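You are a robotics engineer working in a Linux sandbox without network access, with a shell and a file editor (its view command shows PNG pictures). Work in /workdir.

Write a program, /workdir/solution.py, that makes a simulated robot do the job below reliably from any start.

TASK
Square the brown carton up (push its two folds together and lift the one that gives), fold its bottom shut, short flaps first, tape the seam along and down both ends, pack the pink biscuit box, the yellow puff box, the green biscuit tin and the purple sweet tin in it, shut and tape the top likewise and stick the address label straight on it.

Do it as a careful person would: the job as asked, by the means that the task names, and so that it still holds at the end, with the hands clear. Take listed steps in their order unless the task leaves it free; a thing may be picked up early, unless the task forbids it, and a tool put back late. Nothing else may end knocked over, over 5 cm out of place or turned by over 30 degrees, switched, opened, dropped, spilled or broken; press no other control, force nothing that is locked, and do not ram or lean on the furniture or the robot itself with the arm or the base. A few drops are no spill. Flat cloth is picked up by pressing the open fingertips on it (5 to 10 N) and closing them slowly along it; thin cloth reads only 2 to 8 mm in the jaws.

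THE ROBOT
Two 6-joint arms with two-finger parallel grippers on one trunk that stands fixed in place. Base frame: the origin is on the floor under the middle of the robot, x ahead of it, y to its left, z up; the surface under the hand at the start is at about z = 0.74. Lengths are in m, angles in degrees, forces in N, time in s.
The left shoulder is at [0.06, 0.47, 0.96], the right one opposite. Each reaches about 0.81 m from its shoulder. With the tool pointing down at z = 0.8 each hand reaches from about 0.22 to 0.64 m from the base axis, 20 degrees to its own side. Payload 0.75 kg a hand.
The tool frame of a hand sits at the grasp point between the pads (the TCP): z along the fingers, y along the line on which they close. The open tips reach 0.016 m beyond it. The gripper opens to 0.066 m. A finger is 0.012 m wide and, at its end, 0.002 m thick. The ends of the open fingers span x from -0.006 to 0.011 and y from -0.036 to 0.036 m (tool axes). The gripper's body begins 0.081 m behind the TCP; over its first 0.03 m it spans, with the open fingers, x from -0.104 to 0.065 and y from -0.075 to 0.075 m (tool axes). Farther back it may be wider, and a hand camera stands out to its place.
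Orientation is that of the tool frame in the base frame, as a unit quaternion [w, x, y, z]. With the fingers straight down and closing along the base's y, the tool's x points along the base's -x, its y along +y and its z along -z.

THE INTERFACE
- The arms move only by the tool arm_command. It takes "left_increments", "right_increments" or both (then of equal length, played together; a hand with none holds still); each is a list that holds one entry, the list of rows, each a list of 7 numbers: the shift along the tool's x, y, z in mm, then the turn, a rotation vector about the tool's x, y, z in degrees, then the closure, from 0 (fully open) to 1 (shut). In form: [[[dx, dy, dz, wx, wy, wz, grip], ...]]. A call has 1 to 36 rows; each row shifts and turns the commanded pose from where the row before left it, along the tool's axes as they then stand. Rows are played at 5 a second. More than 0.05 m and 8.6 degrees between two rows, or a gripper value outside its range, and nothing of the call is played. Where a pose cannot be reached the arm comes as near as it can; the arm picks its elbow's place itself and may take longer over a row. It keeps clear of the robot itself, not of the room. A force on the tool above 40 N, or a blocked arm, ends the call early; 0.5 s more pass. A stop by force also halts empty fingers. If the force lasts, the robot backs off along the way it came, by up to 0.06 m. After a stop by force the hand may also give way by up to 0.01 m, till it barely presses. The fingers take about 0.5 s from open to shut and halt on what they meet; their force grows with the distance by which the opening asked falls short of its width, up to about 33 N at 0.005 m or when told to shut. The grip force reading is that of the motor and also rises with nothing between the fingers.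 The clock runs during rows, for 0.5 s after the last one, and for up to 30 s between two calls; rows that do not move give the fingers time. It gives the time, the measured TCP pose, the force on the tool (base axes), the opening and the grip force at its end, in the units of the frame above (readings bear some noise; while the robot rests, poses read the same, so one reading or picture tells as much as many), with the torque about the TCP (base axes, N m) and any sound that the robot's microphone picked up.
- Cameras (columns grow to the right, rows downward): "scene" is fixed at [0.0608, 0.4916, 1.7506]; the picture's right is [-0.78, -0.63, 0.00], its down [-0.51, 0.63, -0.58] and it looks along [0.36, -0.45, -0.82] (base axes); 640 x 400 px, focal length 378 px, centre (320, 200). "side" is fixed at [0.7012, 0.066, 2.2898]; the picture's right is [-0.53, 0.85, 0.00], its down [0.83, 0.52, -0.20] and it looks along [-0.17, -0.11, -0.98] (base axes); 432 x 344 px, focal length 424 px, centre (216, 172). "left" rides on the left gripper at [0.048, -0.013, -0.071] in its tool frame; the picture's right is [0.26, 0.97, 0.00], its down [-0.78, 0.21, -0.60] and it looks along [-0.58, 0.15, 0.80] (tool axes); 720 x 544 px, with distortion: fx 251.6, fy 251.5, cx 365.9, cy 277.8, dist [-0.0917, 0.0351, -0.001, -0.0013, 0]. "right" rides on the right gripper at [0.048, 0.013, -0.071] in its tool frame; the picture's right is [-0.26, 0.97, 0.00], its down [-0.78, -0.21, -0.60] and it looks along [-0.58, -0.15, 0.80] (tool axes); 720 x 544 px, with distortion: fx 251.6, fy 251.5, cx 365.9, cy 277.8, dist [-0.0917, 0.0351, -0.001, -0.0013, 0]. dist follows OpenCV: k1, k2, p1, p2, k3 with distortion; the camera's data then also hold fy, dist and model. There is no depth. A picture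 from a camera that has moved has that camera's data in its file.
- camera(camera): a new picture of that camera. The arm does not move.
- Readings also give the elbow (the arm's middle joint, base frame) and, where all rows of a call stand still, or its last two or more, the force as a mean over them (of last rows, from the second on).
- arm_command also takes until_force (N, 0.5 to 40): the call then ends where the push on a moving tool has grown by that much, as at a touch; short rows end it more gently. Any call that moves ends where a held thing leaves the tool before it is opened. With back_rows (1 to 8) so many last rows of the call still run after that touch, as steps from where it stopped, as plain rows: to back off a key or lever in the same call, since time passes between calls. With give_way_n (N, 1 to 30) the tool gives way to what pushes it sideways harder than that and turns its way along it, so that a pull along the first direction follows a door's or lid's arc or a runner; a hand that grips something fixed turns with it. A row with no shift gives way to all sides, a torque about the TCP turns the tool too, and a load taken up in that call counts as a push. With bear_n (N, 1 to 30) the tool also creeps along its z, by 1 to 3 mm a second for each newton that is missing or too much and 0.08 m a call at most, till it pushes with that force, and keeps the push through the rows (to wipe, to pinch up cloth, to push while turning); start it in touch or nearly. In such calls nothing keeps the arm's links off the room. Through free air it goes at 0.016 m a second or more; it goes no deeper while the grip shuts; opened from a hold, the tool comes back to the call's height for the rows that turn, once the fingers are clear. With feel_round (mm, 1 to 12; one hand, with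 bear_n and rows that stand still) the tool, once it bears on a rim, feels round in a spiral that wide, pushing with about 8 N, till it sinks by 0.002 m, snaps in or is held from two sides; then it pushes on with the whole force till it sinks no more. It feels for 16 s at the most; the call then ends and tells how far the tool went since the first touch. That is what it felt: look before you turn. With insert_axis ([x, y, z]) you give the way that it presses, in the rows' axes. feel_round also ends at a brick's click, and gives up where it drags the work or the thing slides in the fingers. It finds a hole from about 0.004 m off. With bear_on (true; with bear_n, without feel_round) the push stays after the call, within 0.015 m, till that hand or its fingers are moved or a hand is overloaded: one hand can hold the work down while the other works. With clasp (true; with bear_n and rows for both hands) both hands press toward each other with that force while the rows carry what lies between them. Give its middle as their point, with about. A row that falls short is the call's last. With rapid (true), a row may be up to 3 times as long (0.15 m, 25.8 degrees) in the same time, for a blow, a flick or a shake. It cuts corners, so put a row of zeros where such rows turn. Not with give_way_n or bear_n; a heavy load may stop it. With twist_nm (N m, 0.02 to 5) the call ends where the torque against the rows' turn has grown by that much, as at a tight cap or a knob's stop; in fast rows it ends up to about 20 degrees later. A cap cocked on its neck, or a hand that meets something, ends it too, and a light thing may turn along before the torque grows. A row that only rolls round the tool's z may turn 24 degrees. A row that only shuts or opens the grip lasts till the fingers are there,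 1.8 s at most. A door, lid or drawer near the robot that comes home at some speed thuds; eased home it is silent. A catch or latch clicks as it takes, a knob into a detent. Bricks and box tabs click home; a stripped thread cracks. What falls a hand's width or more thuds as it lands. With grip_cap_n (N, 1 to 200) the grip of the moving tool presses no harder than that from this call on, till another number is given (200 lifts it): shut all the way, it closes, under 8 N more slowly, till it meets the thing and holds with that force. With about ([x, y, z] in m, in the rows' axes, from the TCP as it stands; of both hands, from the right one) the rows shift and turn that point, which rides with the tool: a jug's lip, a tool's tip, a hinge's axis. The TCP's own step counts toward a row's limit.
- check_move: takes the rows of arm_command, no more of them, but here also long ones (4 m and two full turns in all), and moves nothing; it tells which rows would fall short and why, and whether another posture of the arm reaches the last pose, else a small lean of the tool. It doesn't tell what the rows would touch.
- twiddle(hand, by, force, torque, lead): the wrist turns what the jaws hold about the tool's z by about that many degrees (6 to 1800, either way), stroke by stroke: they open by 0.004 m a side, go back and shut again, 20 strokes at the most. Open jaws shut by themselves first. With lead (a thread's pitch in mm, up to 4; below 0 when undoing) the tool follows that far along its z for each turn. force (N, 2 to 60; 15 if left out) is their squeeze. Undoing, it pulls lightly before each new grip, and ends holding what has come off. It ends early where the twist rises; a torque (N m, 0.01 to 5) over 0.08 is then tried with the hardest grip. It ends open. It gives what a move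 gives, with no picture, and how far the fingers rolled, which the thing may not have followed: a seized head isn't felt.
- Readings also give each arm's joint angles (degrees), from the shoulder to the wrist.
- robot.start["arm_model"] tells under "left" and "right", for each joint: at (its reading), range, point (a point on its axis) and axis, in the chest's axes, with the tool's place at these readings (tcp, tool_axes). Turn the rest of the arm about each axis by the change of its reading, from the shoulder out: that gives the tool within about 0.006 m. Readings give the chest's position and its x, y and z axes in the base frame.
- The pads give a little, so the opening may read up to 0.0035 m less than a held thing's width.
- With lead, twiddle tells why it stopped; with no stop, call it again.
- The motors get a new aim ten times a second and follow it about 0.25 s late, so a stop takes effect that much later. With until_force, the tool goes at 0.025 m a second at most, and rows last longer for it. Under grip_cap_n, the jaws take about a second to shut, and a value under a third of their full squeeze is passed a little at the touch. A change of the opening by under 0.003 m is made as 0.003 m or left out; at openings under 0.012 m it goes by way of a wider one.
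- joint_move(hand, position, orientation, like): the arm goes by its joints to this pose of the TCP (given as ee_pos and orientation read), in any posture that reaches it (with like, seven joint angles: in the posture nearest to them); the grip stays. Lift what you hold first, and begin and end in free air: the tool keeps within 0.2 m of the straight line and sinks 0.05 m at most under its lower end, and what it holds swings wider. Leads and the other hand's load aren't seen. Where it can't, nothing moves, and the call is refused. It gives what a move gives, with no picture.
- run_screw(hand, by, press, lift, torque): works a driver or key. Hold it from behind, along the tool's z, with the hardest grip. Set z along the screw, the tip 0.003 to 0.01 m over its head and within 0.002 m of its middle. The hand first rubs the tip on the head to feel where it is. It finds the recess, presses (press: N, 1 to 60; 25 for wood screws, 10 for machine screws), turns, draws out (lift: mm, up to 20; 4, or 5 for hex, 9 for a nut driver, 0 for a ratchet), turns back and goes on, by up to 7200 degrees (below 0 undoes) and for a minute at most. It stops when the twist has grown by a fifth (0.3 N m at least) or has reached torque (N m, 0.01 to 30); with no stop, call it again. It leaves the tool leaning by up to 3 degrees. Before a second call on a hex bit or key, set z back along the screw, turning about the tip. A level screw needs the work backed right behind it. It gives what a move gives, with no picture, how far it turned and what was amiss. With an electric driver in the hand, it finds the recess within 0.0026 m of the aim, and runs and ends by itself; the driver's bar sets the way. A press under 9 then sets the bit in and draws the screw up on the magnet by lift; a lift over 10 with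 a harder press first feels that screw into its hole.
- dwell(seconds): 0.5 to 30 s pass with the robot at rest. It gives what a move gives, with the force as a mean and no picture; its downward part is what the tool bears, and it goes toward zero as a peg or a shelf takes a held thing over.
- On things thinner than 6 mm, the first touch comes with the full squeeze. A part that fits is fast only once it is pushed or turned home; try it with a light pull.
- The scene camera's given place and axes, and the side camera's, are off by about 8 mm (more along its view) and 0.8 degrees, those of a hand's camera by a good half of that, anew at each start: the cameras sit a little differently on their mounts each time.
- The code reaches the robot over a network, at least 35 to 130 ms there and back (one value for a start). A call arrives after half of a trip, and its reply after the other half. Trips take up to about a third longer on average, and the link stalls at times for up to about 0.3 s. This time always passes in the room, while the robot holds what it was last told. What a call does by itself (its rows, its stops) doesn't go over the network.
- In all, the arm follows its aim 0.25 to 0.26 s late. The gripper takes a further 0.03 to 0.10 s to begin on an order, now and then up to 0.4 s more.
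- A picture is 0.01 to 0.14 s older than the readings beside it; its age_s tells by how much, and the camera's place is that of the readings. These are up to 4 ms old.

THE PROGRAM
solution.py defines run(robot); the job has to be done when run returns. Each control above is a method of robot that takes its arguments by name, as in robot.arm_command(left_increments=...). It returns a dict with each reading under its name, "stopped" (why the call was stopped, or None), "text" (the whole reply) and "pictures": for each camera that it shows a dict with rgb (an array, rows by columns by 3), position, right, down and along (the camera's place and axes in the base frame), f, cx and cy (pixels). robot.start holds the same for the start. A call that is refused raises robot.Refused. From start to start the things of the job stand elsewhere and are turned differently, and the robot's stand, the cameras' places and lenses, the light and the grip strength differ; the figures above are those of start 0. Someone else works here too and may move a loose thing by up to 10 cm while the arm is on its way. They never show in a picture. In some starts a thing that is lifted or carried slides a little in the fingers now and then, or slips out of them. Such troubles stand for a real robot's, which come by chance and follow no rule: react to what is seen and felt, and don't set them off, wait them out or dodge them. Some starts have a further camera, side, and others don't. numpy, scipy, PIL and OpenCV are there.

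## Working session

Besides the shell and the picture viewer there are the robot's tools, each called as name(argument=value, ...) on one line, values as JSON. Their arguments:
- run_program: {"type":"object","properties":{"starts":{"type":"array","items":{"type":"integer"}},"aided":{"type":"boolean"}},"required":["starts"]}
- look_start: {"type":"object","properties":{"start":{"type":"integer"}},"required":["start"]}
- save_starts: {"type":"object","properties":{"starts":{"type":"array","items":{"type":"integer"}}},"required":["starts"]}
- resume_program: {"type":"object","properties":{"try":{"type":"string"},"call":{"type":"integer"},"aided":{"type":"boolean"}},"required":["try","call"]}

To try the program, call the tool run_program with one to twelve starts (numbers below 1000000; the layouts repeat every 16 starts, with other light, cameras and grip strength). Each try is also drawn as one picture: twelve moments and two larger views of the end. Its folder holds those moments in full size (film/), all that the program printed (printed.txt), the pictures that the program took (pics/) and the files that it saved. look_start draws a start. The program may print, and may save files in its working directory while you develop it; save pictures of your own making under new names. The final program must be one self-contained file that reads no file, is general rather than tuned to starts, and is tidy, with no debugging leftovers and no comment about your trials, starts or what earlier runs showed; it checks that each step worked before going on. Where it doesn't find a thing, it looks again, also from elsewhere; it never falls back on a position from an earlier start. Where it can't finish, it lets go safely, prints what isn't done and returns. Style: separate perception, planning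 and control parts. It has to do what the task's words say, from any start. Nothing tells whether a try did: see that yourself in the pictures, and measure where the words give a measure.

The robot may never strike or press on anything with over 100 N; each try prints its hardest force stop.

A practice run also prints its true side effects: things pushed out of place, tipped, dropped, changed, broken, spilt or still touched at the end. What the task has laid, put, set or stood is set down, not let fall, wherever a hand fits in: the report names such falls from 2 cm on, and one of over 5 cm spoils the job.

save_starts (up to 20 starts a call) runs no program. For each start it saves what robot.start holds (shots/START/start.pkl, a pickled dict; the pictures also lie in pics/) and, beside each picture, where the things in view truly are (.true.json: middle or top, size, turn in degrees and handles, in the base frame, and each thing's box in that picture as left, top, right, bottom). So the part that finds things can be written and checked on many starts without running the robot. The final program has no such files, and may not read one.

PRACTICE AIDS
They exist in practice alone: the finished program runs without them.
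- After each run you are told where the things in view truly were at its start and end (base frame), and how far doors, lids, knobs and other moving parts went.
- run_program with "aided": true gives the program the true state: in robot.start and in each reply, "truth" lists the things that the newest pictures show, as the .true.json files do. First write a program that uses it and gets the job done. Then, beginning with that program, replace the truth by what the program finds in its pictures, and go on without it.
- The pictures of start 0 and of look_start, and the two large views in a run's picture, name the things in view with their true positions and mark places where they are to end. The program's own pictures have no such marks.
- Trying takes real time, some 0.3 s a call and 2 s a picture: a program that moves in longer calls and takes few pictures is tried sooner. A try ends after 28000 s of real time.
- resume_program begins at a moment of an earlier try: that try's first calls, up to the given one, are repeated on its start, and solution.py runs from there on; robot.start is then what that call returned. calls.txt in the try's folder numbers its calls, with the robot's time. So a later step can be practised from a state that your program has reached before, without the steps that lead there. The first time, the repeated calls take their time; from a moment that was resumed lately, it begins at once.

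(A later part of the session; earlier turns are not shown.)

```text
truly, parts that move: brown carton left bottom flap turns from 90 (shut) to 0 (open) degrees: 0 at the start, -0.5 to 162.8 on the way, 89.7 at the end; brown carton left wall turns from 90 (shut) to 0 (open) degrees: 2 at the start, 2 to 135 on the way, 87.5 at the end; brown carton front bottom flap turns from 90 (shut) to 0 (open) degrees: 0 at the start, -1.9 to 90.5 on the way, 90 at the end; brown carton left top flap turns from 90 (shut) to 0 (open) degrees: 0 at the start, 0 to 161.4 on the way, 93.7 at the end; brown carton back bottom flap turns from 90 (shut) to 0 (open) degrees: 0 at the start, -2.2 to 90.5 on the way, 90 at the end; brown carton front top flap turns from 90 (shut) to 0 (open) degrees: 0 at the start, -68.1 to 90.4 on the way, 90.4 at the end; brown carton back wall turns from 90 (shut) to 0 (open) degrees: 178 at the start, 45 to 178 on the way, 92.5 at the end; brown carton back top flap turns from 90 (shut) to 0 (open) degrees: 0 at the start, -71.1 to 90.4 on the way, 90.4 at the end
The carton is packed, taped and labelled.

start 221: the program ran to its end; ended at 932 s after 545 calls; force stops 0; side effects: none; picture: runs/127_start221/film.png
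truly, at the start (base frame, m): brown carton middle [0.436, -0.028, 0.742], turned -121.0 degrees; pink biscuit box middle [0.422, 0.458, 0.766], turned -158.0 degrees; brown carton inside top [0.4, -0.007, 0.818], turned -121.0 degrees; yellow puff box middle [0.458, 0.369, 0.766], turned -158.0 degrees; green biscuit tin middle [0.322, 0.417, 0.766], turned -158.0 degrees; purple sweet tin middle [0.358, 0.328, 0.766], turned -158.0 degrees; address label middle [0.619, -0.408, 0.815], turned -88.0 degrees; brown carton front bottom flap middle [0.362, 0.016, 0.742], turned to 0.0 degrees (shut 90.0, open 0.0); brown carton back bottom flap middle [0.286, -0.113, 0.751], turned to 0.0 degrees (shut 90.0, open 0.0); brown carton left bottom flap middle [0.383, 0.044, 0.748], turned to 0.0 degrees (shut 90.0, open 0.0); brown carton right bottom flap middle [0.271, -0.145, 0.744], turned to -0.0 degrees (shut 90.0, open 0.0); brown carton back wall middle [0.36, -0.157, 0.751], turned to 178.0 degrees (shut 90.0, open 0.0); brown carton left wall middle [0.454, 0.002, 0.748], turned to 2.0 degrees (shut 90.0, open 0.0); brown carton right wall middle [0.342, -0.188, 0.744], turned to 2.0 degrees (shut 90.0, open 0.0); brown carton front top flap middle [0.511, -0.072, 0.742], turned to 0.0 degrees (shut 90.0, open 0.0); brown carton left top flap middle [0.525, -0.04, 0.748], turned to 0.0 degrees (shut 90.0, open 0.0)
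truly, at the end (base frame, m): brown carton middle [0.449, 0.025, 0.79], turned -38.0 degrees; pink biscuit box middle [0.425, -0.009, 0.765], turned -37.0 degrees; brown carton inside top [0.402, -0.036, 0.748], turned -38.0 degrees; yellow puff box middle [0.384, -0.065, 0.765], turned -38.0 degrees; green biscuit tin middle [0.428, -0.015, 0.802], turned -106.0 degrees; purple sweet tin middle [0.389, -0.064, 0.802], turned -106.0 degrees; address label middle [0.383, -0.063, 0.84], turned 52.0 degrees; blue tape gun middle [0.41, -0.42, 0.769], turned 8.0 degrees; order board middle [0.399, 0.397, 0.744], turned -158.0 degrees; brown carton back top flap middle [0.383, -0.07, 0.838], turned to 90.5 degrees (shut 90.0, open 0.0); brown carton right top flap middle [0.462, -0.084, 0.828], turned to 99.8 degrees (shut 90.0, open 0.0); brown carton back wall middle [0.36, -0.1, 0.79], turned to 92.5 degrees (shut 90.0, open 0.0); brown carton right wall middle [0.493, -0.106, 0.79], turned to 87.5 degrees (shut 90.0, open 0.0); label feeder middle [0.645, -0.407, 0.777], turned -88.0 degrees; brown carton front top flap middle [0.425, -0.005, 0.838], turned to 90.4 degrees (shut 90.0, open 0.0); brown carton back bottom flap middle [0.383, -0.07, 0.742], turned to 90.0 degrees (shut 90.0, open 0.0)
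truly, parts that move: brown carton front bottom flap turns from 90 (shut) to 0 (open) degrees: 0 at the start, -1.5 to 90.5 on the way, 90.3 at the end; brown carton back bottom flap turns from 90 (shut) to 0 (open) degrees: 0 at the start, -1.1 to 90.5 on the way, 90 at the end; brown carton left bottom flap turns from 90 (shut) to 0 (open) degrees: 0 at the start, -0.9 to 167.6 on the way, 89.7 at the end; brown carton right bottom flap turns from 90 (shut) to 0 (open) degrees: -0 at the start, -0 to 170.6 on the way, 89.7 at the end; brown carton back wall turns from 90 (shut) to 0 (open) degrees: 178 at the start, 45 to 178 on the way, 92.5 at the end; brown carton left wall turns from 90 (shut) to 0 (open) degrees: 2 at the start, 2 to 135 on the way, 87.5 at the end; brown carton right wall turns from 90 (shut) to 0 (open) degrees: 2 at the start, 2 to 135 on the way, 87.5 at the end; brown carton front top flap turns from 90 (shut) to 0 (open) degrees: 0 at the start, -66.4 to 90.5 on the way, 90.4 at the end
The carton is packed, taped and labelled.

start 222: the program ran to its end; ended at 900 s after 537 calls; force stops 0; side effects: none; picture: runs/127_start222/film.png
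truly, at the start (base frame, m): brown carton middle [0.433, 0.021, 0.742], turned -81.0 degrees; pink biscuit box middle [0.411, 0.398, 0.766], turned -103.0 degrees; brown carton inside top [0.391, 0.014, 0.818], turned -81.0 degrees; yellow puff box middle [0.505, 0.377, 0.766], turned -103.0 degrees; green biscuit tin middle [0.387, 0.293, 0.766], turned -103.0 degrees; purple sweet tin middle [0.481, 0.272, 0.766], turned -103.0 degrees; address label middle [0.669, -0.38, 0.815], turned -92.0 degrees; brown carton front bottom flap middle [0.348, 0.007, 0.742], turned to 0.0 degrees (shut 90.0, open 0.0); brown carton left bottom flap middle [0.346, 0.042, 0.748], turned to 0.0 degrees (shut 90.0, open 0.0); brown carton back bottom flap middle [0.372, -0.141, 0.751], turned to 0.0 degrees (shut 90.0, open 0.0); brown carton right bottom flap middle [0.381, -0.175, 0.744], turned to -0.0 degrees (shut 90.0, open 0.0); order board middle [0.448, 0.344, 0.744], turned -103.0 degrees; brown carton left wall middle [0.427, 0.055, 0.748], turned to 2.0 degrees (shut 90.0, open 0.0); brown carton back wall middle [0.457, -0.127, 0.751], turned to 178.0 degrees (shut 90.0, open 0.0); brown carton right wall middle [0.463, -0.162, 0.744], turned to 2.0 degrees (shut 90.0, open 0.0); brown carton left top flap middle [0.508, 0.069, 0.748], turned to 0.0 degrees (shut 90.0, open 0.0)
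truly, at the end (base frame, m): brown carton middle [0.449, 0.022, 0.79], turned -38.0 degrees; pink biscuit box middle [0.428, -0.012, 0.765], turned -38.0 degrees; brown carton inside top [0.402, -0.038, 0.748], turned -38.0 degrees; yellow puff box middle [0.385, -0.067, 0.765], turned -37.0 degrees; green biscuit tin middle [0.429, -0.017, 0.802], turned -51.0 degrees; purple sweet tin middle [0.391, -0.065, 0.802], turned -52.0 degrees; address label middle [0.382, -0.064, 0.84], turned 52.0 degrees; blue tape gun middle [0.462, -0.375, 0.769], turned 8.0 degrees; order board middle [0.448, 0.344, 0.744], turned -103.0 degrees; brown carton right top flap middle [0.461, -0.087, 0.831], turned to 95.0 degrees (shut 90.0, open 0.0); brown carton back top flap middle [0.383, -0.073, 0.838], turned to 90.4 degrees (shut 90.0, open 0.0); brown carton back wall middle [0.359, -0.103, 0.79], turned to 92.5 degrees (shut 90.0, open 0.0); brown carton right wall middle [0.492, -0.109, 0.79], turned to 87.5 degrees (shut 90.0, open 0.0); label feeder middle [0.695, -0.381, 0.777], turned -92.0 degrees; brown carton front top flap middle [0.425, -0.008, 0.838], turned to 90.4 degrees (shut 90.0, open 0.0); brown carton back bottom flap middle [0.383, -0.073, 0.742], turned to 90.0 degrees (shut 90.0, open 0.0)
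truly, parts that move: brown carton front bottom flap turns from 90 (shut) to 0 (open) degrees: 0 at the start, 0 to 90.4 on the way, 90 at the end; brown carton left bottom flap turns from 90 (shut) to 0 (open) degrees: 0 at the start, 0 to 165.3 on the way, 89.7 at the end; brown carton back bottom flap turns from 90 (shut) to 0 (open) degrees: 0 at the start, 0 to 90.4 on the way, 90 at the end; brown carton right bottom flap turns from 90 (shut) to 0 (open) degrees: -0 at the start, -0.4 to 165.5 on the way, 89.7 at the end; brown carton left wall turns from 90 (shut) to 0 (open) degrees: 2 at the start, 2 to 135 on the way, 87.5 at the end; brown carton back wall turns from 90 (shut) to 0 (open) degrees: 178 at the start, 45 to 178 on the way, 92.5 at the end; brown carton right wall turns from 90 (shut) to 0 (open) degrees: 2 at the start, 2 to 135 on the way, 87.5 at the end; brown carton left top flap turns from 90 (shut) to 0 (open) degrees: 0 at the start, 0 to 163.8 on the way, 95.8 at the end
The carton is packed, taped and labelled.

start 223: the program ran to its end; ended at 932 s after 539 calls; force stops 0; side effects: none; picture: runs/127_start223/film.png
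truly, at the start (base frame, m): brown carton middle [0.478, 0.012, 0.742], turned -100.0 degrees; pink biscuit box middle [0.376, 0.378, 0.766], turned -80.0 degrees; brown carton inside top [0.437, 0.019, 0.818], turned -100.0 degrees; yellow puff box middle [0.471, 0.394, 0.766], turned -80.0 degrees; green biscuit tin middle [0.394, 0.271, 0.766], turned -80.0 degrees; purple sweet tin middle [0.489, 0.288, 0.766], turned -80.0 degrees; address label middle [0.667, -0.483, 0.815], turned -92.0 degrees; brown carton back bottom flap middle [0.367, -0.12, 0.751], turned to 0.0 degrees (shut 90.0, open 0.0); brown carton back wall middle [0.452, -0.136, 0.751], turned to 178.0 degrees (shut 90.0, open 0.0); order board middle [0.431, 0.341, 0.744], turned -80.0 degrees; brown carton front bottom flap middle [0.393, 0.027, 0.742], turned to 0.0 degrees (shut 90.0, open 0.0); brown carton left bottom flap middle [0.403, 0.061, 0.748], turned to 0.0 degrees (shut 90.0, open 0.0); brown carton left wall middle [0.484, 0.047, 0.748], turned to 2.0 degrees (shut 90.0, open 0.0); brown carton back top flap middle [0.537, -0.151, 0.751], turned to 0.0 degrees (shut 90.0, open 0.0); brown carton front top flap middle [0.563, -0.003, 0.742], turned to 0.0 degrees (shut 90.0, open 0.0); brown carton left top flap middle [0.566, 0.032, 0.748], turned to 0.0 degrees (shut 90.0, open 0.0)
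truly, at the end (base frame, m): brown carton middle [0.455, 0.019, 0.79], turned -40.0 degrees; pink biscuit box middle [0.43, -0.013, 0.765], turned -40.0 degrees; brown carton inside top [0.405, -0.039, 0.748], turned -40.0 degrees; yellow puff box middle [0.385, -0.067, 0.765], turned -40.0 degrees; green biscuit tin middle [0.434, -0.018, 0.802], turned -32.0 degrees; purple sweet tin middle [0.392, -0.066, 0.802], turned -31.0 degrees; address label middle [0.39, -0.066, 0.84], turned 51.0 degrees; order board middle [0.431, 0.341, 0.744], turned -80.0 degrees; blue tape gun middle [0.463, -0.47, 0.769], turned 10.0 degrees; brown carton right top flap middle [0.463, -0.09, 0.83], turned to 96.4 degrees (shut 90.0, open 0.0); brown carton back top flap middle [0.385, -0.073, 0.838], turned to 90.4 degrees (shut 90.0, open 0.0); brown carton back wall middle [0.36, -0.102, 0.79], turned to 92.5 degrees (shut 90.0, open 0.0); brown carton right wall middle [0.493, -0.113, 0.79], turned to 87.5 degrees (shut 90.0, open 0.0); brown carton front top flap middle [0.43, -0.01, 0.838], turned to 90.5 degrees (shut 90.0, open 0.0); brown carton back bottom flap middle [0.385, -0.073, 0.742], turned to 90.0 degrees (shut 90.0, open 0.0); brown carton left top flap middle [0.352, 0.008, 0.829], turned to 97.5 degrees (shut 90.0, open 0.0)
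truly, parts that move: brown carton back bottom flap turns from 90 (shut) to 0 (open) degrees: 0 at the start, -1.3 to 90.5 on the way, 90 at the end; brown carton back wall turns from 90 (shut) to 0 (open) degrees: 178 at the start, 45 to 178 on the way, 92.5 at the end; brown carton front bottom flap turns from 90 (shut) to 0 (open) degrees: 0 at the start, -1.4 to 90.4 on the way, 90 at the end; brown carton left bottom flap turns from 90 (shut) to 0 (open) degrees: 0 at the start, 0 to 164.2 on the way, 89.7 at the end; brown carton left wall turns from 90 (shut) to 0 (open) degrees: 2 at the start, 2 to 135 on the way, 87.5 at the end; brown carton back top flap turns from 90 (shut) to 0 (open) degrees: 0 at the start, -72.1 to 90.5 on the way, 90.4 at the end; brown carton front top flap turns from 90 (shut) to 0 (open) degrees: 0 at the start, -67.9 to 90.5 on the way, 90.5 at the end; brown carton left top flap turns from 90 (shut) to 0 (open) degrees: 0 at the start, 0 to 164.4 on the way, 97.5 at the end
The carton is packed, taped and labelled.

start 227: the program ran to its end; ended at 468 s after 320 calls; force stops 0; side effects: none; picture: runs/127_start227/film.png
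truly, at the start (base frame, m): brown carton middle [0.458, 0.082, 0.742], turned -90.0 degrees; pink biscuit box middle [0.493, 0.305, 0.766], turned 55.0 degrees; brown carton inside top [0.416, 0.082, 0.818], turned -90.0 degrees; yellow puff box middle [0.414, 0.36, 0.766], turned 55.0 degrees; green biscuit tin middle [0.555, 0.393, 0.766], turned 55.0 degrees; purple sweet tin middle [0.477, 0.448, 0.766], turned 55.0 degrees; address label middle [0.666, -0.426, 0.815], turned -98.0 degrees; brown carton back bottom flap middle [0.372, -0.068, 0.751], turned to 0.0 degrees (shut 90.0, open 0.0); brown carton back wall middle [0.458, -0.068, 0.751], turned to 178.0 degrees (shut 90.0, open 0.0); brown carton front bottom flap middle [0.372, 0.082, 0.742], turned to 0.0 degrees (shut 90.0, open 0.0); brown carton left bottom flap middle [0.376, 0.117, 0.748], turned to 0.0 degrees (shut 90.0, open 0.0); brown carton back top flap middle [0.544, -0.068, 0.751], turned to 0.0 degrees (shut 90.0, open 0.0); brown carton left wall middle [0.458, 0.117, 0.748], turned to 2.0 degrees (shut 90.0, open 0.0); brown carton front top flap middle [0.545, 0.082, 0.742], turned to 0.0 degrees (shut 90.0, open 0.0); brown carton left top flap middle [0.541, 0.117, 0.748], turned to 0.0 degrees (shut 90.0, open 0.0); order board middle [0.479, 0.369, 0.744], turned 55.0 degrees
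truly, at the end (base frame, m): brown carton middle [0.333, -0.096, 0.864], turned -33.0 degrees; pink biscuit box middle [0.493, 0.305, 0.766], turned 55.0 degrees; brown carton inside top [0.374, -0.031, 0.906], turned -33.0 degrees; yellow puff box middle [0.414, 0.36, 0.766], turned 55.0 degrees; green biscuit tin middle [0.555, 0.393, 0.766], turned 55.0 degrees; purple sweet tin middle [0.477, 0.448, 0.766], turned 55.0 degrees; address label middle [0.666, -0.426, 0.815], turned -98.0 degrees; order board middle [0.479, 0.369, 0.744], turned 55.0 degrees; brown carton front bottom flap middle [0.349, -0.07, 0.935], turned to 53.4 degrees (shut 90.0, open 0.0); brown carton right bottom flap middle [0.44, -0.072, 0.903], turned to 97.6 degrees (shut 90.0, open 0.0); brown carton right wall middle [0.471, -0.094, 0.864], turned to 87.4 degrees (shut 90.0, open 0.0); brown carton back wall middle [0.421, 0.03, 0.864], turned to 92.6 degrees (shut 90.0, open 0.0); blue tape gun middle [0.656, -0.252, 0.789], turned 144.0 degrees; brown carton back bottom flap middle [0.405, 0.004, 0.935], turned to 53.3 degrees (shut 90.0, open 0.0); brown carton front top flap middle [0.333, -0.095, 0.778], turned to 1.1 degrees (shut 90.0, open 0.0); brown carton right top flap middle [0.47, -0.093, 0.782], turned to 1.2 degrees (shut 90.0, open 0.0)
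truly, parts that move: brown carton back bottom flap turns from 90 (shut) to 0 (open) degrees: 0 at the start, 0 to 90.5 on the way, 53.3 at the end; brown carton back wall turns from 90 (shut) to 0 (open) degrees: 178 at the start, 45 to 178 on the way, 92.6 at the end; brown carton front bottom flap turns from 90 (shut) to 0 (open) degrees: 0 at the start, 0 to 90.5 on the way, 53.4 at the end; brown carton left bottom flap turns from 90 (shut) to 0 (open) degrees: 0 at the start, -0.1 to 164.7 on the way, 97.1 at the end; brown carton back top flap turns from 90 (shut) to 0 (open) degrees: 0 at the start, 0 to 2.7 on the way, 0.4 at the end; brown carton left wall turns from 90 (shut) to 0 (open) degrees: 2 at the start, 2 to 135 on the way, 87.4 at the end; brown carton front top flap turns from 90 (shut) to 0 (open) degrees: 0 at the start, -1 to 1.1 on the way, 1.1 at the end; brown carton left top flap turns from 90 (shut) to 0 (open) degrees: 0 at the start, 0 to 0 on the way, 0 at the end
Trouble in trying to tape the bottom: stopped in row 1 (right hand): the held thing left the tool; the commanded pose is now the measured one
Trouble in trying to tape the bottom: the tape gun is not in the fingers
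Trouble in trying to tape the bottom: the tape gun is not in the fingers
Trouble in trying to tape the bottom: the tape gun is not in the fingers
Not done: tape the bottom; set the carton straight; turn it over; open its flaps wide; pack the pink biscuit box; pack the yellow puff box; pack the green biscuit tin; pack the purple sweet tin; fold the short flaps of the top; fold the long flaps of the top; tape the top; stick the label on; take the hands away

start 230: the program ran to its end; ended at 961 s after 550 calls; force stops 0; side effects: none; picture: runs/127_start230/film.png
truly, at the start (base frame, m): brown carton middle [0.471, 0.01, 0.742], turned -116.0 degrees; pink biscuit box middle [0.492, 0.281, 0.766], turned 33.0 degrees; brown carton inside top [0.433, 0.028, 0.818], turned -116.0 degrees; yellow puff box middle [0.439, 0.361, 0.766], turned 33.0 degrees; green biscuit tin middle [0.582, 0.34, 0.766], turned 33.0 degrees; purple sweet tin middle [0.53, 0.42, 0.766], turned 33.0 degrees; address label middle [0.673, -0.36, 0.815], turned -92.0 degrees; brown carton back bottom flap middle [0.327, -0.087, 0.751], turned to 0.0 degrees (shut 90.0, open 0.0); brown carton back wall middle [0.404, -0.125, 0.751], turned to 178.0 degrees (shut 90.0, open 0.0); brown carton right bottom flap middle [0.315, -0.12, 0.744], turned to -0.0 degrees (shut 90.0, open 0.0); brown carton right wall middle [0.389, -0.157, 0.744], turned to 2.0 degrees (shut 90.0, open 0.0); brown carton front bottom flap middle [0.393, 0.048, 0.742], turned to 0.0 degrees (shut 90.0, open 0.0); brown carton left bottom flap middle [0.412, 0.078, 0.748], turned to 0.0 degrees (shut 90.0, open 0.0); brown carton back top flap middle [0.482, -0.163, 0.751], turned to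 0.0 degrees (shut 90.0, open 0.0); order board middle [0.503, 0.346, 0.744], turned 33.0 degrees; brown carton left wall middle [0.486, 0.041, 0.748], turned to 2.0 degrees (shut 90.0, open 0.0)
truly, at the end (base frame, m): brown carton middle [0.45, 0.017, 0.79], turned -39.0 degrees; pink biscuit box middle [0.43, -0.017, 0.765], turned 142.0 degrees; brown carton inside top [0.402, -0.043, 0.748], turned -39.0 degrees; yellow puff box middle [0.382, -0.07, 0.765], turned 141.0 degrees; green biscuit tin middle [0.426, -0.024, 0.802], turned 84.0 degrees; purple sweet tin middle [0.387, -0.071, 0.802], turned 85.0 degrees; address label middle [0.388, -0.065, 0.84], turned 52.0 degrees; blue tape gun middle [0.459, -0.377, 0.769], turned 9.0 degrees; order board middle [0.503, 0.346, 0.744], turned 33.0 degrees; brown carton right top flap middle [0.462, -0.092, 0.827], turned to 100.4 degrees (shut 90.0, open 0.0); brown carton back top flap middle [0.383, -0.077, 0.838], turned to 90.5 degrees (shut 90.0, open 0.0); brown carton back wall middle [0.359, -0.107, 0.79], turned to 92.5 degrees (shut 90.0, open 0.0); brown carton right wall middle [0.492, -0.114, 0.79], turned to 87.5 degrees (shut 90.0, open 0.0); brown carton front top flap middle [0.426, -0.012, 0.838], turned to 90.5 degrees (shut 90.0, open 0.0); brown carton back bottom flap middle [0.383, -0.077, 0.742], turned to 90.0 degrees (shut 90.0, open 0.0); label feeder middle [0.699, -0.361, 0.777], turned -92.0 degrees
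truly, parts that move: brown carton back bottom flap turns from 90 (shut) to 0 (open) degrees: 0 at the start, 0 to 90.6 on the way, 90 at the end; brown carton back wall turns from 90 (shut) to 0 (open) degrees: 178 at the start, 45 to 178 on the way, 92.5 at the end; brown carton right bottom flap turns from 90 (shut) to 0 (open) degrees: -0 at the start, -0.8 to 170 on the way, 89.7 at the end; brown carton right wall turns from 90 (shut) to 0 (open) degrees: 2 at the start, 2 to 135 on the way, 87.5 at the end; brown carton front bottom flap turns from 90 (shut) to 0 (open) degrees: 0 at the start, 0 to 90.5 on the way, 90 at the end; brown carton left bottom flap turns from 90 (shut) to 0 (open) degrees: 0 at the start, 0 to 170 on the way, 89.7 at the end; brown carton back top flap turns from 90 (shut) to 0 (open) degrees: 0 at the start, -72.6 to 90.6 on the way, 90.5 at the end; brown carton left wall turns from 90 (shut) to 0 (open) degrees: 2 at the start, 2 to 135 on the way, 87.5 at the end
The carton is packed, taped and labelled.

start 226: the program ran to its end; ended at 890 s after 536 calls; force stops 0; side effects: none; picture: runs/127_start226/film.png
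truly, at the start (base frame, m): brown carton middle [0.45, 0.045, 0.742], turned -90.0 degrees; pink biscuit box middle [0.372, 0.39, 0.766], turned -90.0 degrees; brown carton inside top [0.407, 0.045, 0.818], turned -90.0 degrees; yellow puff box middle [0.468, 0.39, 0.766], turned -90.0 degrees; green biscuit tin middle [0.372, 0.282, 0.766], turned -90.0 degrees; purple sweet tin middle [0.468, 0.282, 0.766], turned -90.0 degrees; address label middle [0.654, -0.345, 0.815], turned -90.0 degrees; brown carton back bottom flap middle [0.363, -0.105, 0.751], turned to 0.0 degrees (shut 90.0, open 0.0); brown carton front bottom flap middle [0.363, 0.045, 0.742], turned to 0.0 degrees (shut 90.0, open 0.0); brown carton right bottom flap middle [0.367, -0.14, 0.744], turned to -0.0 degrees (shut 90.0, open 0.0); brown carton left bottom flap middle [0.367, 0.08, 0.748], turned to 0.0 degrees (shut 90.0, open 0.0); order board middle [0.42, 0.345, 0.744], turned -90.0 degrees; brown carton back wall middle [0.449, -0.105, 0.751], turned to 178.0 degrees (shut 90.0, open 0.0); brown carton right wall middle [0.449, -0.14, 0.744], turned to 2.0 degrees (shut 90.0, open 0.0); brown carton left wall middle [0.45, 0.08, 0.748], turned to 2.0 degrees (shut 90.0, open 0.0); brown carton back top flap middle [0.536, -0.105, 0.751], turned to 0.0 degrees (shut 90.0, open 0.0)
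truly, at the end (base frame, m): brown carton middle [0.449, 0.018, 0.79], turned -39.0 degrees; pink biscuit box middle [0.429, -0.013, 0.765], turned -38.0 degrees; brown carton inside top [0.401, -0.041, 0.748], turned -39.0 degrees; yellow puff box middle [0.382, -0.069, 0.765], turned -39.0 degrees; green biscuit tin middle [0.427, -0.022, 0.802], turned -40.0 degrees; purple sweet tin middle [0.389, -0.07, 0.802], turned -39.0 degrees; address label middle [0.384, -0.064, 0.84], turned 52.0 degrees; blue tape gun middle [0.458, -0.373, 0.769], turned 9.0 degrees; order board middle [0.42, 0.345, 0.744], turned -90.0 degrees; brown carton right top flap middle [0.46, -0.091, 0.829], turned to 97.2 degrees (shut 90.0, open 0.0); brown carton back top flap middle [0.381, -0.075, 0.838], turned to 90.4 degrees (shut 90.0, open 0.0); brown carton back wall middle [0.357, -0.105, 0.79], turned to 92.5 degrees (shut 90.0, open 0.0); brown carton right wall middle [0.49, -0.114, 0.79], turned to 87.5 degrees (shut 90.0, open 0.0); label feeder middle [0.68, -0.345, 0.777], turned -90.0 degrees; brown carton front top flap middle [0.425, -0.012, 0.838], turned to 90.4 degrees (shut 90.0, open 0.0); brown carton back bottom flap middle [0.381, -0.075, 0.742], turned to 90.0 degrees (shut 90.0, open 0.0)
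truly, parts that move: brown carton back bottom flap turns from 90 (shut) to 0 (open) degrees: 0 at the start, -0.5 to 90.5 on the way, 90 at the end; brown carton front bottom flap turns from 90 (shut) to 0 (open) degrees: 0 at the start, -0.5 to 90.5 on the way, 90 at the end; brown carton right bottom flap turns from 90 (shut) to 0 (open) degrees: -0 at the start, -0.6 to 167.1 on the way, 89.7 at the end; brown carton left bottom flap turns from 90 (shut) to 0 (open) degrees: 0 at the start, 0 to 165.3 on the way, 89.7 at the end; brown carton back wall turns from 90 (shut) to 0 (open) degrees: 178 at the start, 45 to 178 on the way, 92.5 at the end; brown carton right wall turns from 90 (shut) to 0 (open) degrees: 2 at the start, 2 to 135 on the way, 87.5 at the end; brown carton left wall turns from 90 (shut) to 0 (open) degrees: 2 at the start, 2 to 135 on the way, 87.5 at the end; brown carton back top flap turns from 90 (shut) to 0 (open) degrees: 0 at the start, -69.9 to 90.5 on the way, 90.4 at the end
The carton is packed, taped and labelled.

start 236: the program ran to its end; ended at 941 s after 554 calls; force stops 0; side effects: none; picture: runs/127_start236/film.png
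truly, at the start (base frame, m): brown carton middle [0.423, -0.004, 0.742], turned -90.0 degrees; pink biscuit box middle [0.319, 0.374, 0.766], turned -38.0 degrees; brown carton inside top [0.381, -0.004, 0.818], turned -90.0 degrees; yellow puff box middle [0.378, 0.449, 0.766], turned -38.0 degrees; green biscuit tin middle [0.403, 0.307, 0.766], turned -38.0 degrees; purple sweet tin middle [0.463, 0.382, 0.766], turned -38.0 degrees; address label middle [0.619, -0.403, 0.815], turned -93.0 degrees; brown carton front bottom flap middle [0.336, -0.004, 0.742], turned to 0.0 degrees (shut 90.0, open 0.0); brown carton left bottom flap middle [0.34, 0.031, 0.748], turned to 0.0 degrees (shut 90.0, open 0.0); order board middle [0.384, 0.383, 0.744], turned -38.0 degrees; brown carton back bottom flap middle [0.336, -0.154, 0.751], turned to 0.0 degrees (shut 90.0, open 0.0); brown carton left wall middle [0.423, 0.031, 0.748], turned to 2.0 degrees (shut 90.0, open 0.0); brown carton back wall middle [0.422, -0.154, 0.751], turned to 178.0 degrees (shut 90.0, open 0.0); brown carton right bottom flap middle [0.34, -0.189, 0.744], turned to -0.0 degrees (shut 90.0, open 0.0); brown carton right wall middle [0.422, -0.189, 0.744], turned to 2.0 degrees (shut 90.0, open 0.0); brown carton front top flap middle [0.509, -0.004, 0.742], turned to 0.0 degrees (shut 90.0, open 0.0)
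truly, at the end (base frame, m): brown carton middle [0.455, 0.022, 0.79], turned -39.0 degrees; pink biscuit box middle [0.435, -0.01, 0.765], turned -37.0 degrees; brown carton inside top [0.406, -0.038, 0.748], turned -39.0 degrees; yellow puff box middle [0.389, -0.065, 0.765], turned -39.0 degrees; green biscuit tin middle [0.436, -0.016, 0.802], turned 11.0 degrees; purple sweet tin middle [0.397, -0.067, 0.802], turned 11.0 degrees; address label middle [0.386, -0.06, 0.84], turned 53.0 degrees; blue tape gun middle [0.417, -0.421, 0.769], turned 9.0 degrees; order board middle [0.384, 0.383, 0.744], turned -38.0 degrees; brown carton right top flap middle [0.465, -0.087, 0.831], turned to 94.9 degrees (shut 90.0, open 0.0); brown carton back top flap middle [0.387, -0.072, 0.838], turned to 90.4 degrees (shut 90.0, open 0.0); brown carton back wall middle [0.363, -0.101, 0.79], turned to 92.6 degrees (shut 90.0, open 0.0); brown carton right wall middle [0.495, -0.11, 0.79], turned to 87.4 degrees (shut 90.0, open 0.0); label feeder middle [0.645, -0.405, 0.777], turned -93.0 degrees; brown carton front top flap middle [0.43, -0.008, 0.838], turned to 90.4 degrees (shut 90.0, open 0.0); brown carton back bottom flap middle [0.387, -0.072, 0.742], turned to 90.0 degrees (shut 90.0, open 0.0)
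truly, parts that move: brown carton front bottom flap turns from 90 (shut) to 0 (open) degrees: 0 at the start, -0.1 to 90.5 on the way, 90 at the end; brown carton left bottom flap turns from 90 (shut) to 0 (open) degrees: 0 at the start, -0.1 to 163.4 on the way, 89.7 at the end; brown carton back bottom flap turns from 90 (shut) to 0 (open) degrees: 0 at the start, 0 to 90.5 on the way, 90 at the end; brown carton left wall turns from 90 (shut) to 0 (open) degrees: 2 at the start, 2 to 135 on the way, 87.4 at the end; brown carton back wall turns from 90 (shut) to 0 (open) degrees: 178 at the start, 45 to 178 on the way, 92.6 at the end; brown carton right bottom flap turns from 90 (shut) to 0 (open) degrees: -0 at the start, -0.5 to 164 on the way, 89.7 at the end; brown carton right wall turns from 90 (shut) to 0 (open) degrees: 2 at the start, 2 to 135 on the way, 87.4 at the end; brown carton front top flap turns from 90 (shut) to 0 (open) degrees: 0 at the start, -71.3 to 90.4 on the way, 90.4 at the end
The carton is packed, taped and labelled.
```

```bash
cd /workdir/dev; ./sm
```

```text
127_start217/ == 18 take the hands away | end 538 935.6  pops 1 drags 1 raises 1 snaps 2 
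127_start218/ == 18 take the hands away | end 564 896.9  pops 1 drags 1 raises 1 snaps 2 
 TROUBLE 393 stopped in row 5 (left hand): the held thing left the tool
127_start219/ == 18 take the hands away | end 547 893.5  pops 1 drags 1 raises 1 snaps 2 
127_start221/ == 18 take the hands away | end 545 931.8  pops 1 drags 1 raises 1 snaps 2 
127_start222/ == 18 take the hands away | end 537 899.8  pops 1 drags 1 raises 1 snaps 2 
127_start223/ == 18 take the hands away | end 539 931.6  pops 1 drags 1 raises 1 snaps 2 
127_start226/ == 18 take the hands away | end 536 889.7  pops 1 drags 0 raises 1 snaps 2 
127_start227/ == 6 tape the bottom | end 320 467.5  pops 1 drags 1 raises 1 snaps 0 
 TROUBLE 255 stopped in row 1 (right hand): the held thing left the tool
 TROUBLE 279 the tape gun is not in the fingers [('lead_gun', 1772)]
 TROUBLE 295 the tape gun is not in the fingers [('lead_gun', 1772)]
 TROUBLE 311 the tape gun is not in the fingers [('lead_gun', 1772)]
127_start230/ == 18 take the hands away | end 550 961.0  pops 1 drags 1 raises 1 snaps 2 
127_start236/ == 18 take the hands away | end 554 941.0  pops 1 drags 1 raises 1 snaps 2 
```

```bash
cd /workdir/dev; W=170 ./lg 127_start227 | tail -80; ls /workdir/runs/127_start227 | head -30; wc -l *.py | tail -60
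```

```text
== 0 find the carton
 > calibrate call 0 t=0
== 1 find the other things
 > survey call 102 t=148
 thing 106 pink biscuit box (([0.489, 0.312, 0.784]), 56, [0, 1]) 
 thing 106 yellow puff box (([0.409, 0.365, 0.784]), 56, [0, 1]) 
 thing 106 green biscuit tin None 
 thing 106 purple sweet tin (([0.469, 0.454, 0.785]), 0, [0, 1]) 
 thing 109 green biscuit tin None 
 thing 112 green biscuit tin (([0.547, 0.4 , 0.785]), 0, [0, 1]) 
 thing 116 tape gun (([ 0.469, -0.401, 0.769]), 11, [0, 1]) 
 thing 116 address label (([ 0.672, -0.417, 0.815]), -7, [0, 1]) 
== 2 square the carton up
 > square_up call 116 t=162
 carton [119, 120] ('lying', [0.459, 0.012], [1, 87, 0, 0, 0, 0]) (339, 2, 100) 0.5s | 
 > drag_flat call 120 t=165
 carton [134, 135] ('lying', [0.452, -0.044], [-1, 88, 0, 0, 0, 0]) (303, 1, 100) 0.5s | 
 > pop_open call 135 t=181
 carton [162, 163] ('lying', [0.456, -0.039], [0, 67, 0, 0, 0, 0]) (234, 0, 100) 0.4s | 
 > raise_walls call 163 t=219
 carton [187, 188] ('lying', [0.452, -0.06], [1, 13, 0, 0, 0, 0]) (230, 8, 100) 0.5s | 
== 3 stand it bottom up
 > stand_up call 188 t=256
 carton [198, 199] ('bottom up', [0.373, -0.016], [1, 2, 0, 2, 1, 1]) (239, 4, 100) 0.1s | 
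== 4 fold the short flaps of the bottom
 > fold_short_flaps call 199 t=275
 carton [202, 203] ('bottom up', [0.373, -0.015], [1, 3, 0, 2, 2, 0]) (230, 7, 100) 0.1s | 
 ! 209 288.7 stopped in row 6 (left hand): the held thing left the tool
 carton [218, 219] ('bottom up', [0.401, -0.041], [52, 2, 1, 0, 94, 95]) (238, 3, 100) 0.4s | 
== 5 fold the long flaps of the bottom
 > fold_long_flaps call 219 t=306
 carton [229, 230] ('bottom up', [0.402, -0.043], [59, 3, 47, 46, 95, 95]) (263, 21, 100) 0.4s | 
== 6 tape the bottom
 > tape_seam call 230 t=323
 > tidy_gun call 230 t=323
 carton [233, 234] ('bottom up', [0.402, -0.043], [58, 3, 47, 47, 95, 95]) (260, 20, 100) 0.2s | 
 carton [240] ('bottom up', [0.4, -0.045], [59, 3, 90, 90, 95, 95]) (122, 0, 50) 0.1s | 
 > take_gun call 240 t=331
 thing 243 tape gun (([ 0.468, -0.4 , 0.769]), 11, [0, 1]) 
 thing 247 tape gun (([ 0.465, -0.401, 0.769]), 10, [0, 1]) 
 > run_tape call 252 t=360
 ! 255 364.6 stopped in row 1 (right hand): the held thing left the tool
 TROUBLE 255 stopped in row 1 (right hand): the held thing left the tool
 255 l p [ 0.358 -0.018 0.934] err [0. 0. 0.] F [-3.1, 2.9, 6.1] w 0.0656
 255 r p [ 0.644 -0.214 1.003] err [0. 0. 0.] F [2.6, -0.6, -0.3] w 0.0
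 > let_go call 255 t=365
 > park call 263 t=374
== 6 tape the bottom
 > tape_seam call 266 t=381
 > tidy_gun call 266 t=381
 thing 269 tape gun None 
 thing 272 tape gun None 
 thing 275 tape gun (([ 0.664, -0.237, 0.79 ]), 147, [-1, 0]) 
 > lead_gun call 275 t=394
 TROUBLE 279 the tape gun is not in the fingers [('lead_gun', 1772), ('require', 1397)]
 279 l p [0.394 0.349 1.009] err [0.5 0.6 1.1] F [1.5, -0.4, -0.6] w 0.066
 279 r p [ 0.645 -0.217 0.87 ] err [ 8.7 10.6 35.1] F [-5.3, -1.0, 19.9] w 0.0
 > let_go call 279 t=405
 > park call 287 t=415
== 6 tape the bottom
 > tape_seam call 288 t=417
 > tidy_gun call 288 t=417
 thing 291 tape gun (([ 0.665, -0.236, 0.79 ]), 145, [-1, 0]) 
 > lead_gun call 291 t=420
 TROUBLE 295 the tape gun is not in the fingers [('lead_gun', 1772), ('require', 1397)]
 295 l p [0.393 0.348 1.008] err [-1. -0.2 0.3] F [2.4, -0.9, 0.2] w 0.066
 295 r p [ 0.641 -0.225 0.839] err [2.4 1.2 4.6] F [-6.1, -3.0, 5.1] w 0.0609
 > let_go call 295 t=430
 > park call 303 t=440
== 6 tape the bottom
 > tape_seam call 304 t=442
 > tidy_gun call 304 t=442
 thing 307 tape gun (([ 0.662, -0.238, 0.79 ]), 146, [-1, 0]) 
 > lead_gun call 307 t=445
 TROUBLE 311 the tape gun is not in the fingers [('lead_gun', 1772), ('require', 1397)]
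 311 l p [0.394 0.347 1.008] err [ 0.4 -1.4 -0.3] F [3.4, -1.3, 0.1] w 0.066
 311 r p [ 0.637 -0.227 0.84 ] err [1.4 1.2 4.9] F [1.0, 0.3, 9.4] w 0.0607
 > let_go call 311 t=455
 > park call 319 t=465
end 320 467.5 
calls.txt
film
film.png
log.txt
pics
printed.txt
rec.pkl
solution.py
state_000.pkl
state_102.pkl
state_116.pkl
state_120.pkl
state_135.pkl
state_163.pkl
state_188.pkl
state_199.pkl
state_219.pkl
state_230.pkl
state_240.pkl
state_252.pkl
state_255.pkl
state_263.pkl
state_266.pkl
state_275.pkl
state_279.pkl
state_287.pkl
state_288.pkl
state_291.pkl
state_295.pkl
state_303.pkl
    21 e2.py
    15 e3.py
    29 e4.py
    13 e5.py
    27 e6.py
    10 e7.py
    19 e8.py
    33 e9.py
     4 ed.py
    19 fr.py
    17 fr2.py
   137 harness.py
    21 mont.py
     2 mv.py
    19 q1.py
     9 q10.py
     7 q11.py
    18 q12.py
    11 q13.py
     6 q14.py
    13 q15.py
     9 q16.py
     7 q17.py
    22 q18.py
    16 q19.py
     9 q2.py
     9 q20.py
    33 q21.py
    19 q22.py
    25 q23.py
    27 q24.py
    20 q25.py
    16 q26.py
    11 q27.py
    11 q28.py
    18 q3.py
     6 q4.py
    14 q5.py
    13 q6.py
     8 q7.py
    11 q8.py
     7 q9.py
    11 stiff.py
     8 t.py
    28 t1.py
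     4 t2.py
     9 t3.py
    26 x1.py
    18 x10.py
     3 x11.py
    24 x2.py
    22 x3.py
    21 x4.py
    13 x5.py
    25 x6.py
    29 x7.py
    28 x8.py
     6 x9.py
    18 z_run.py
  3659 total
```

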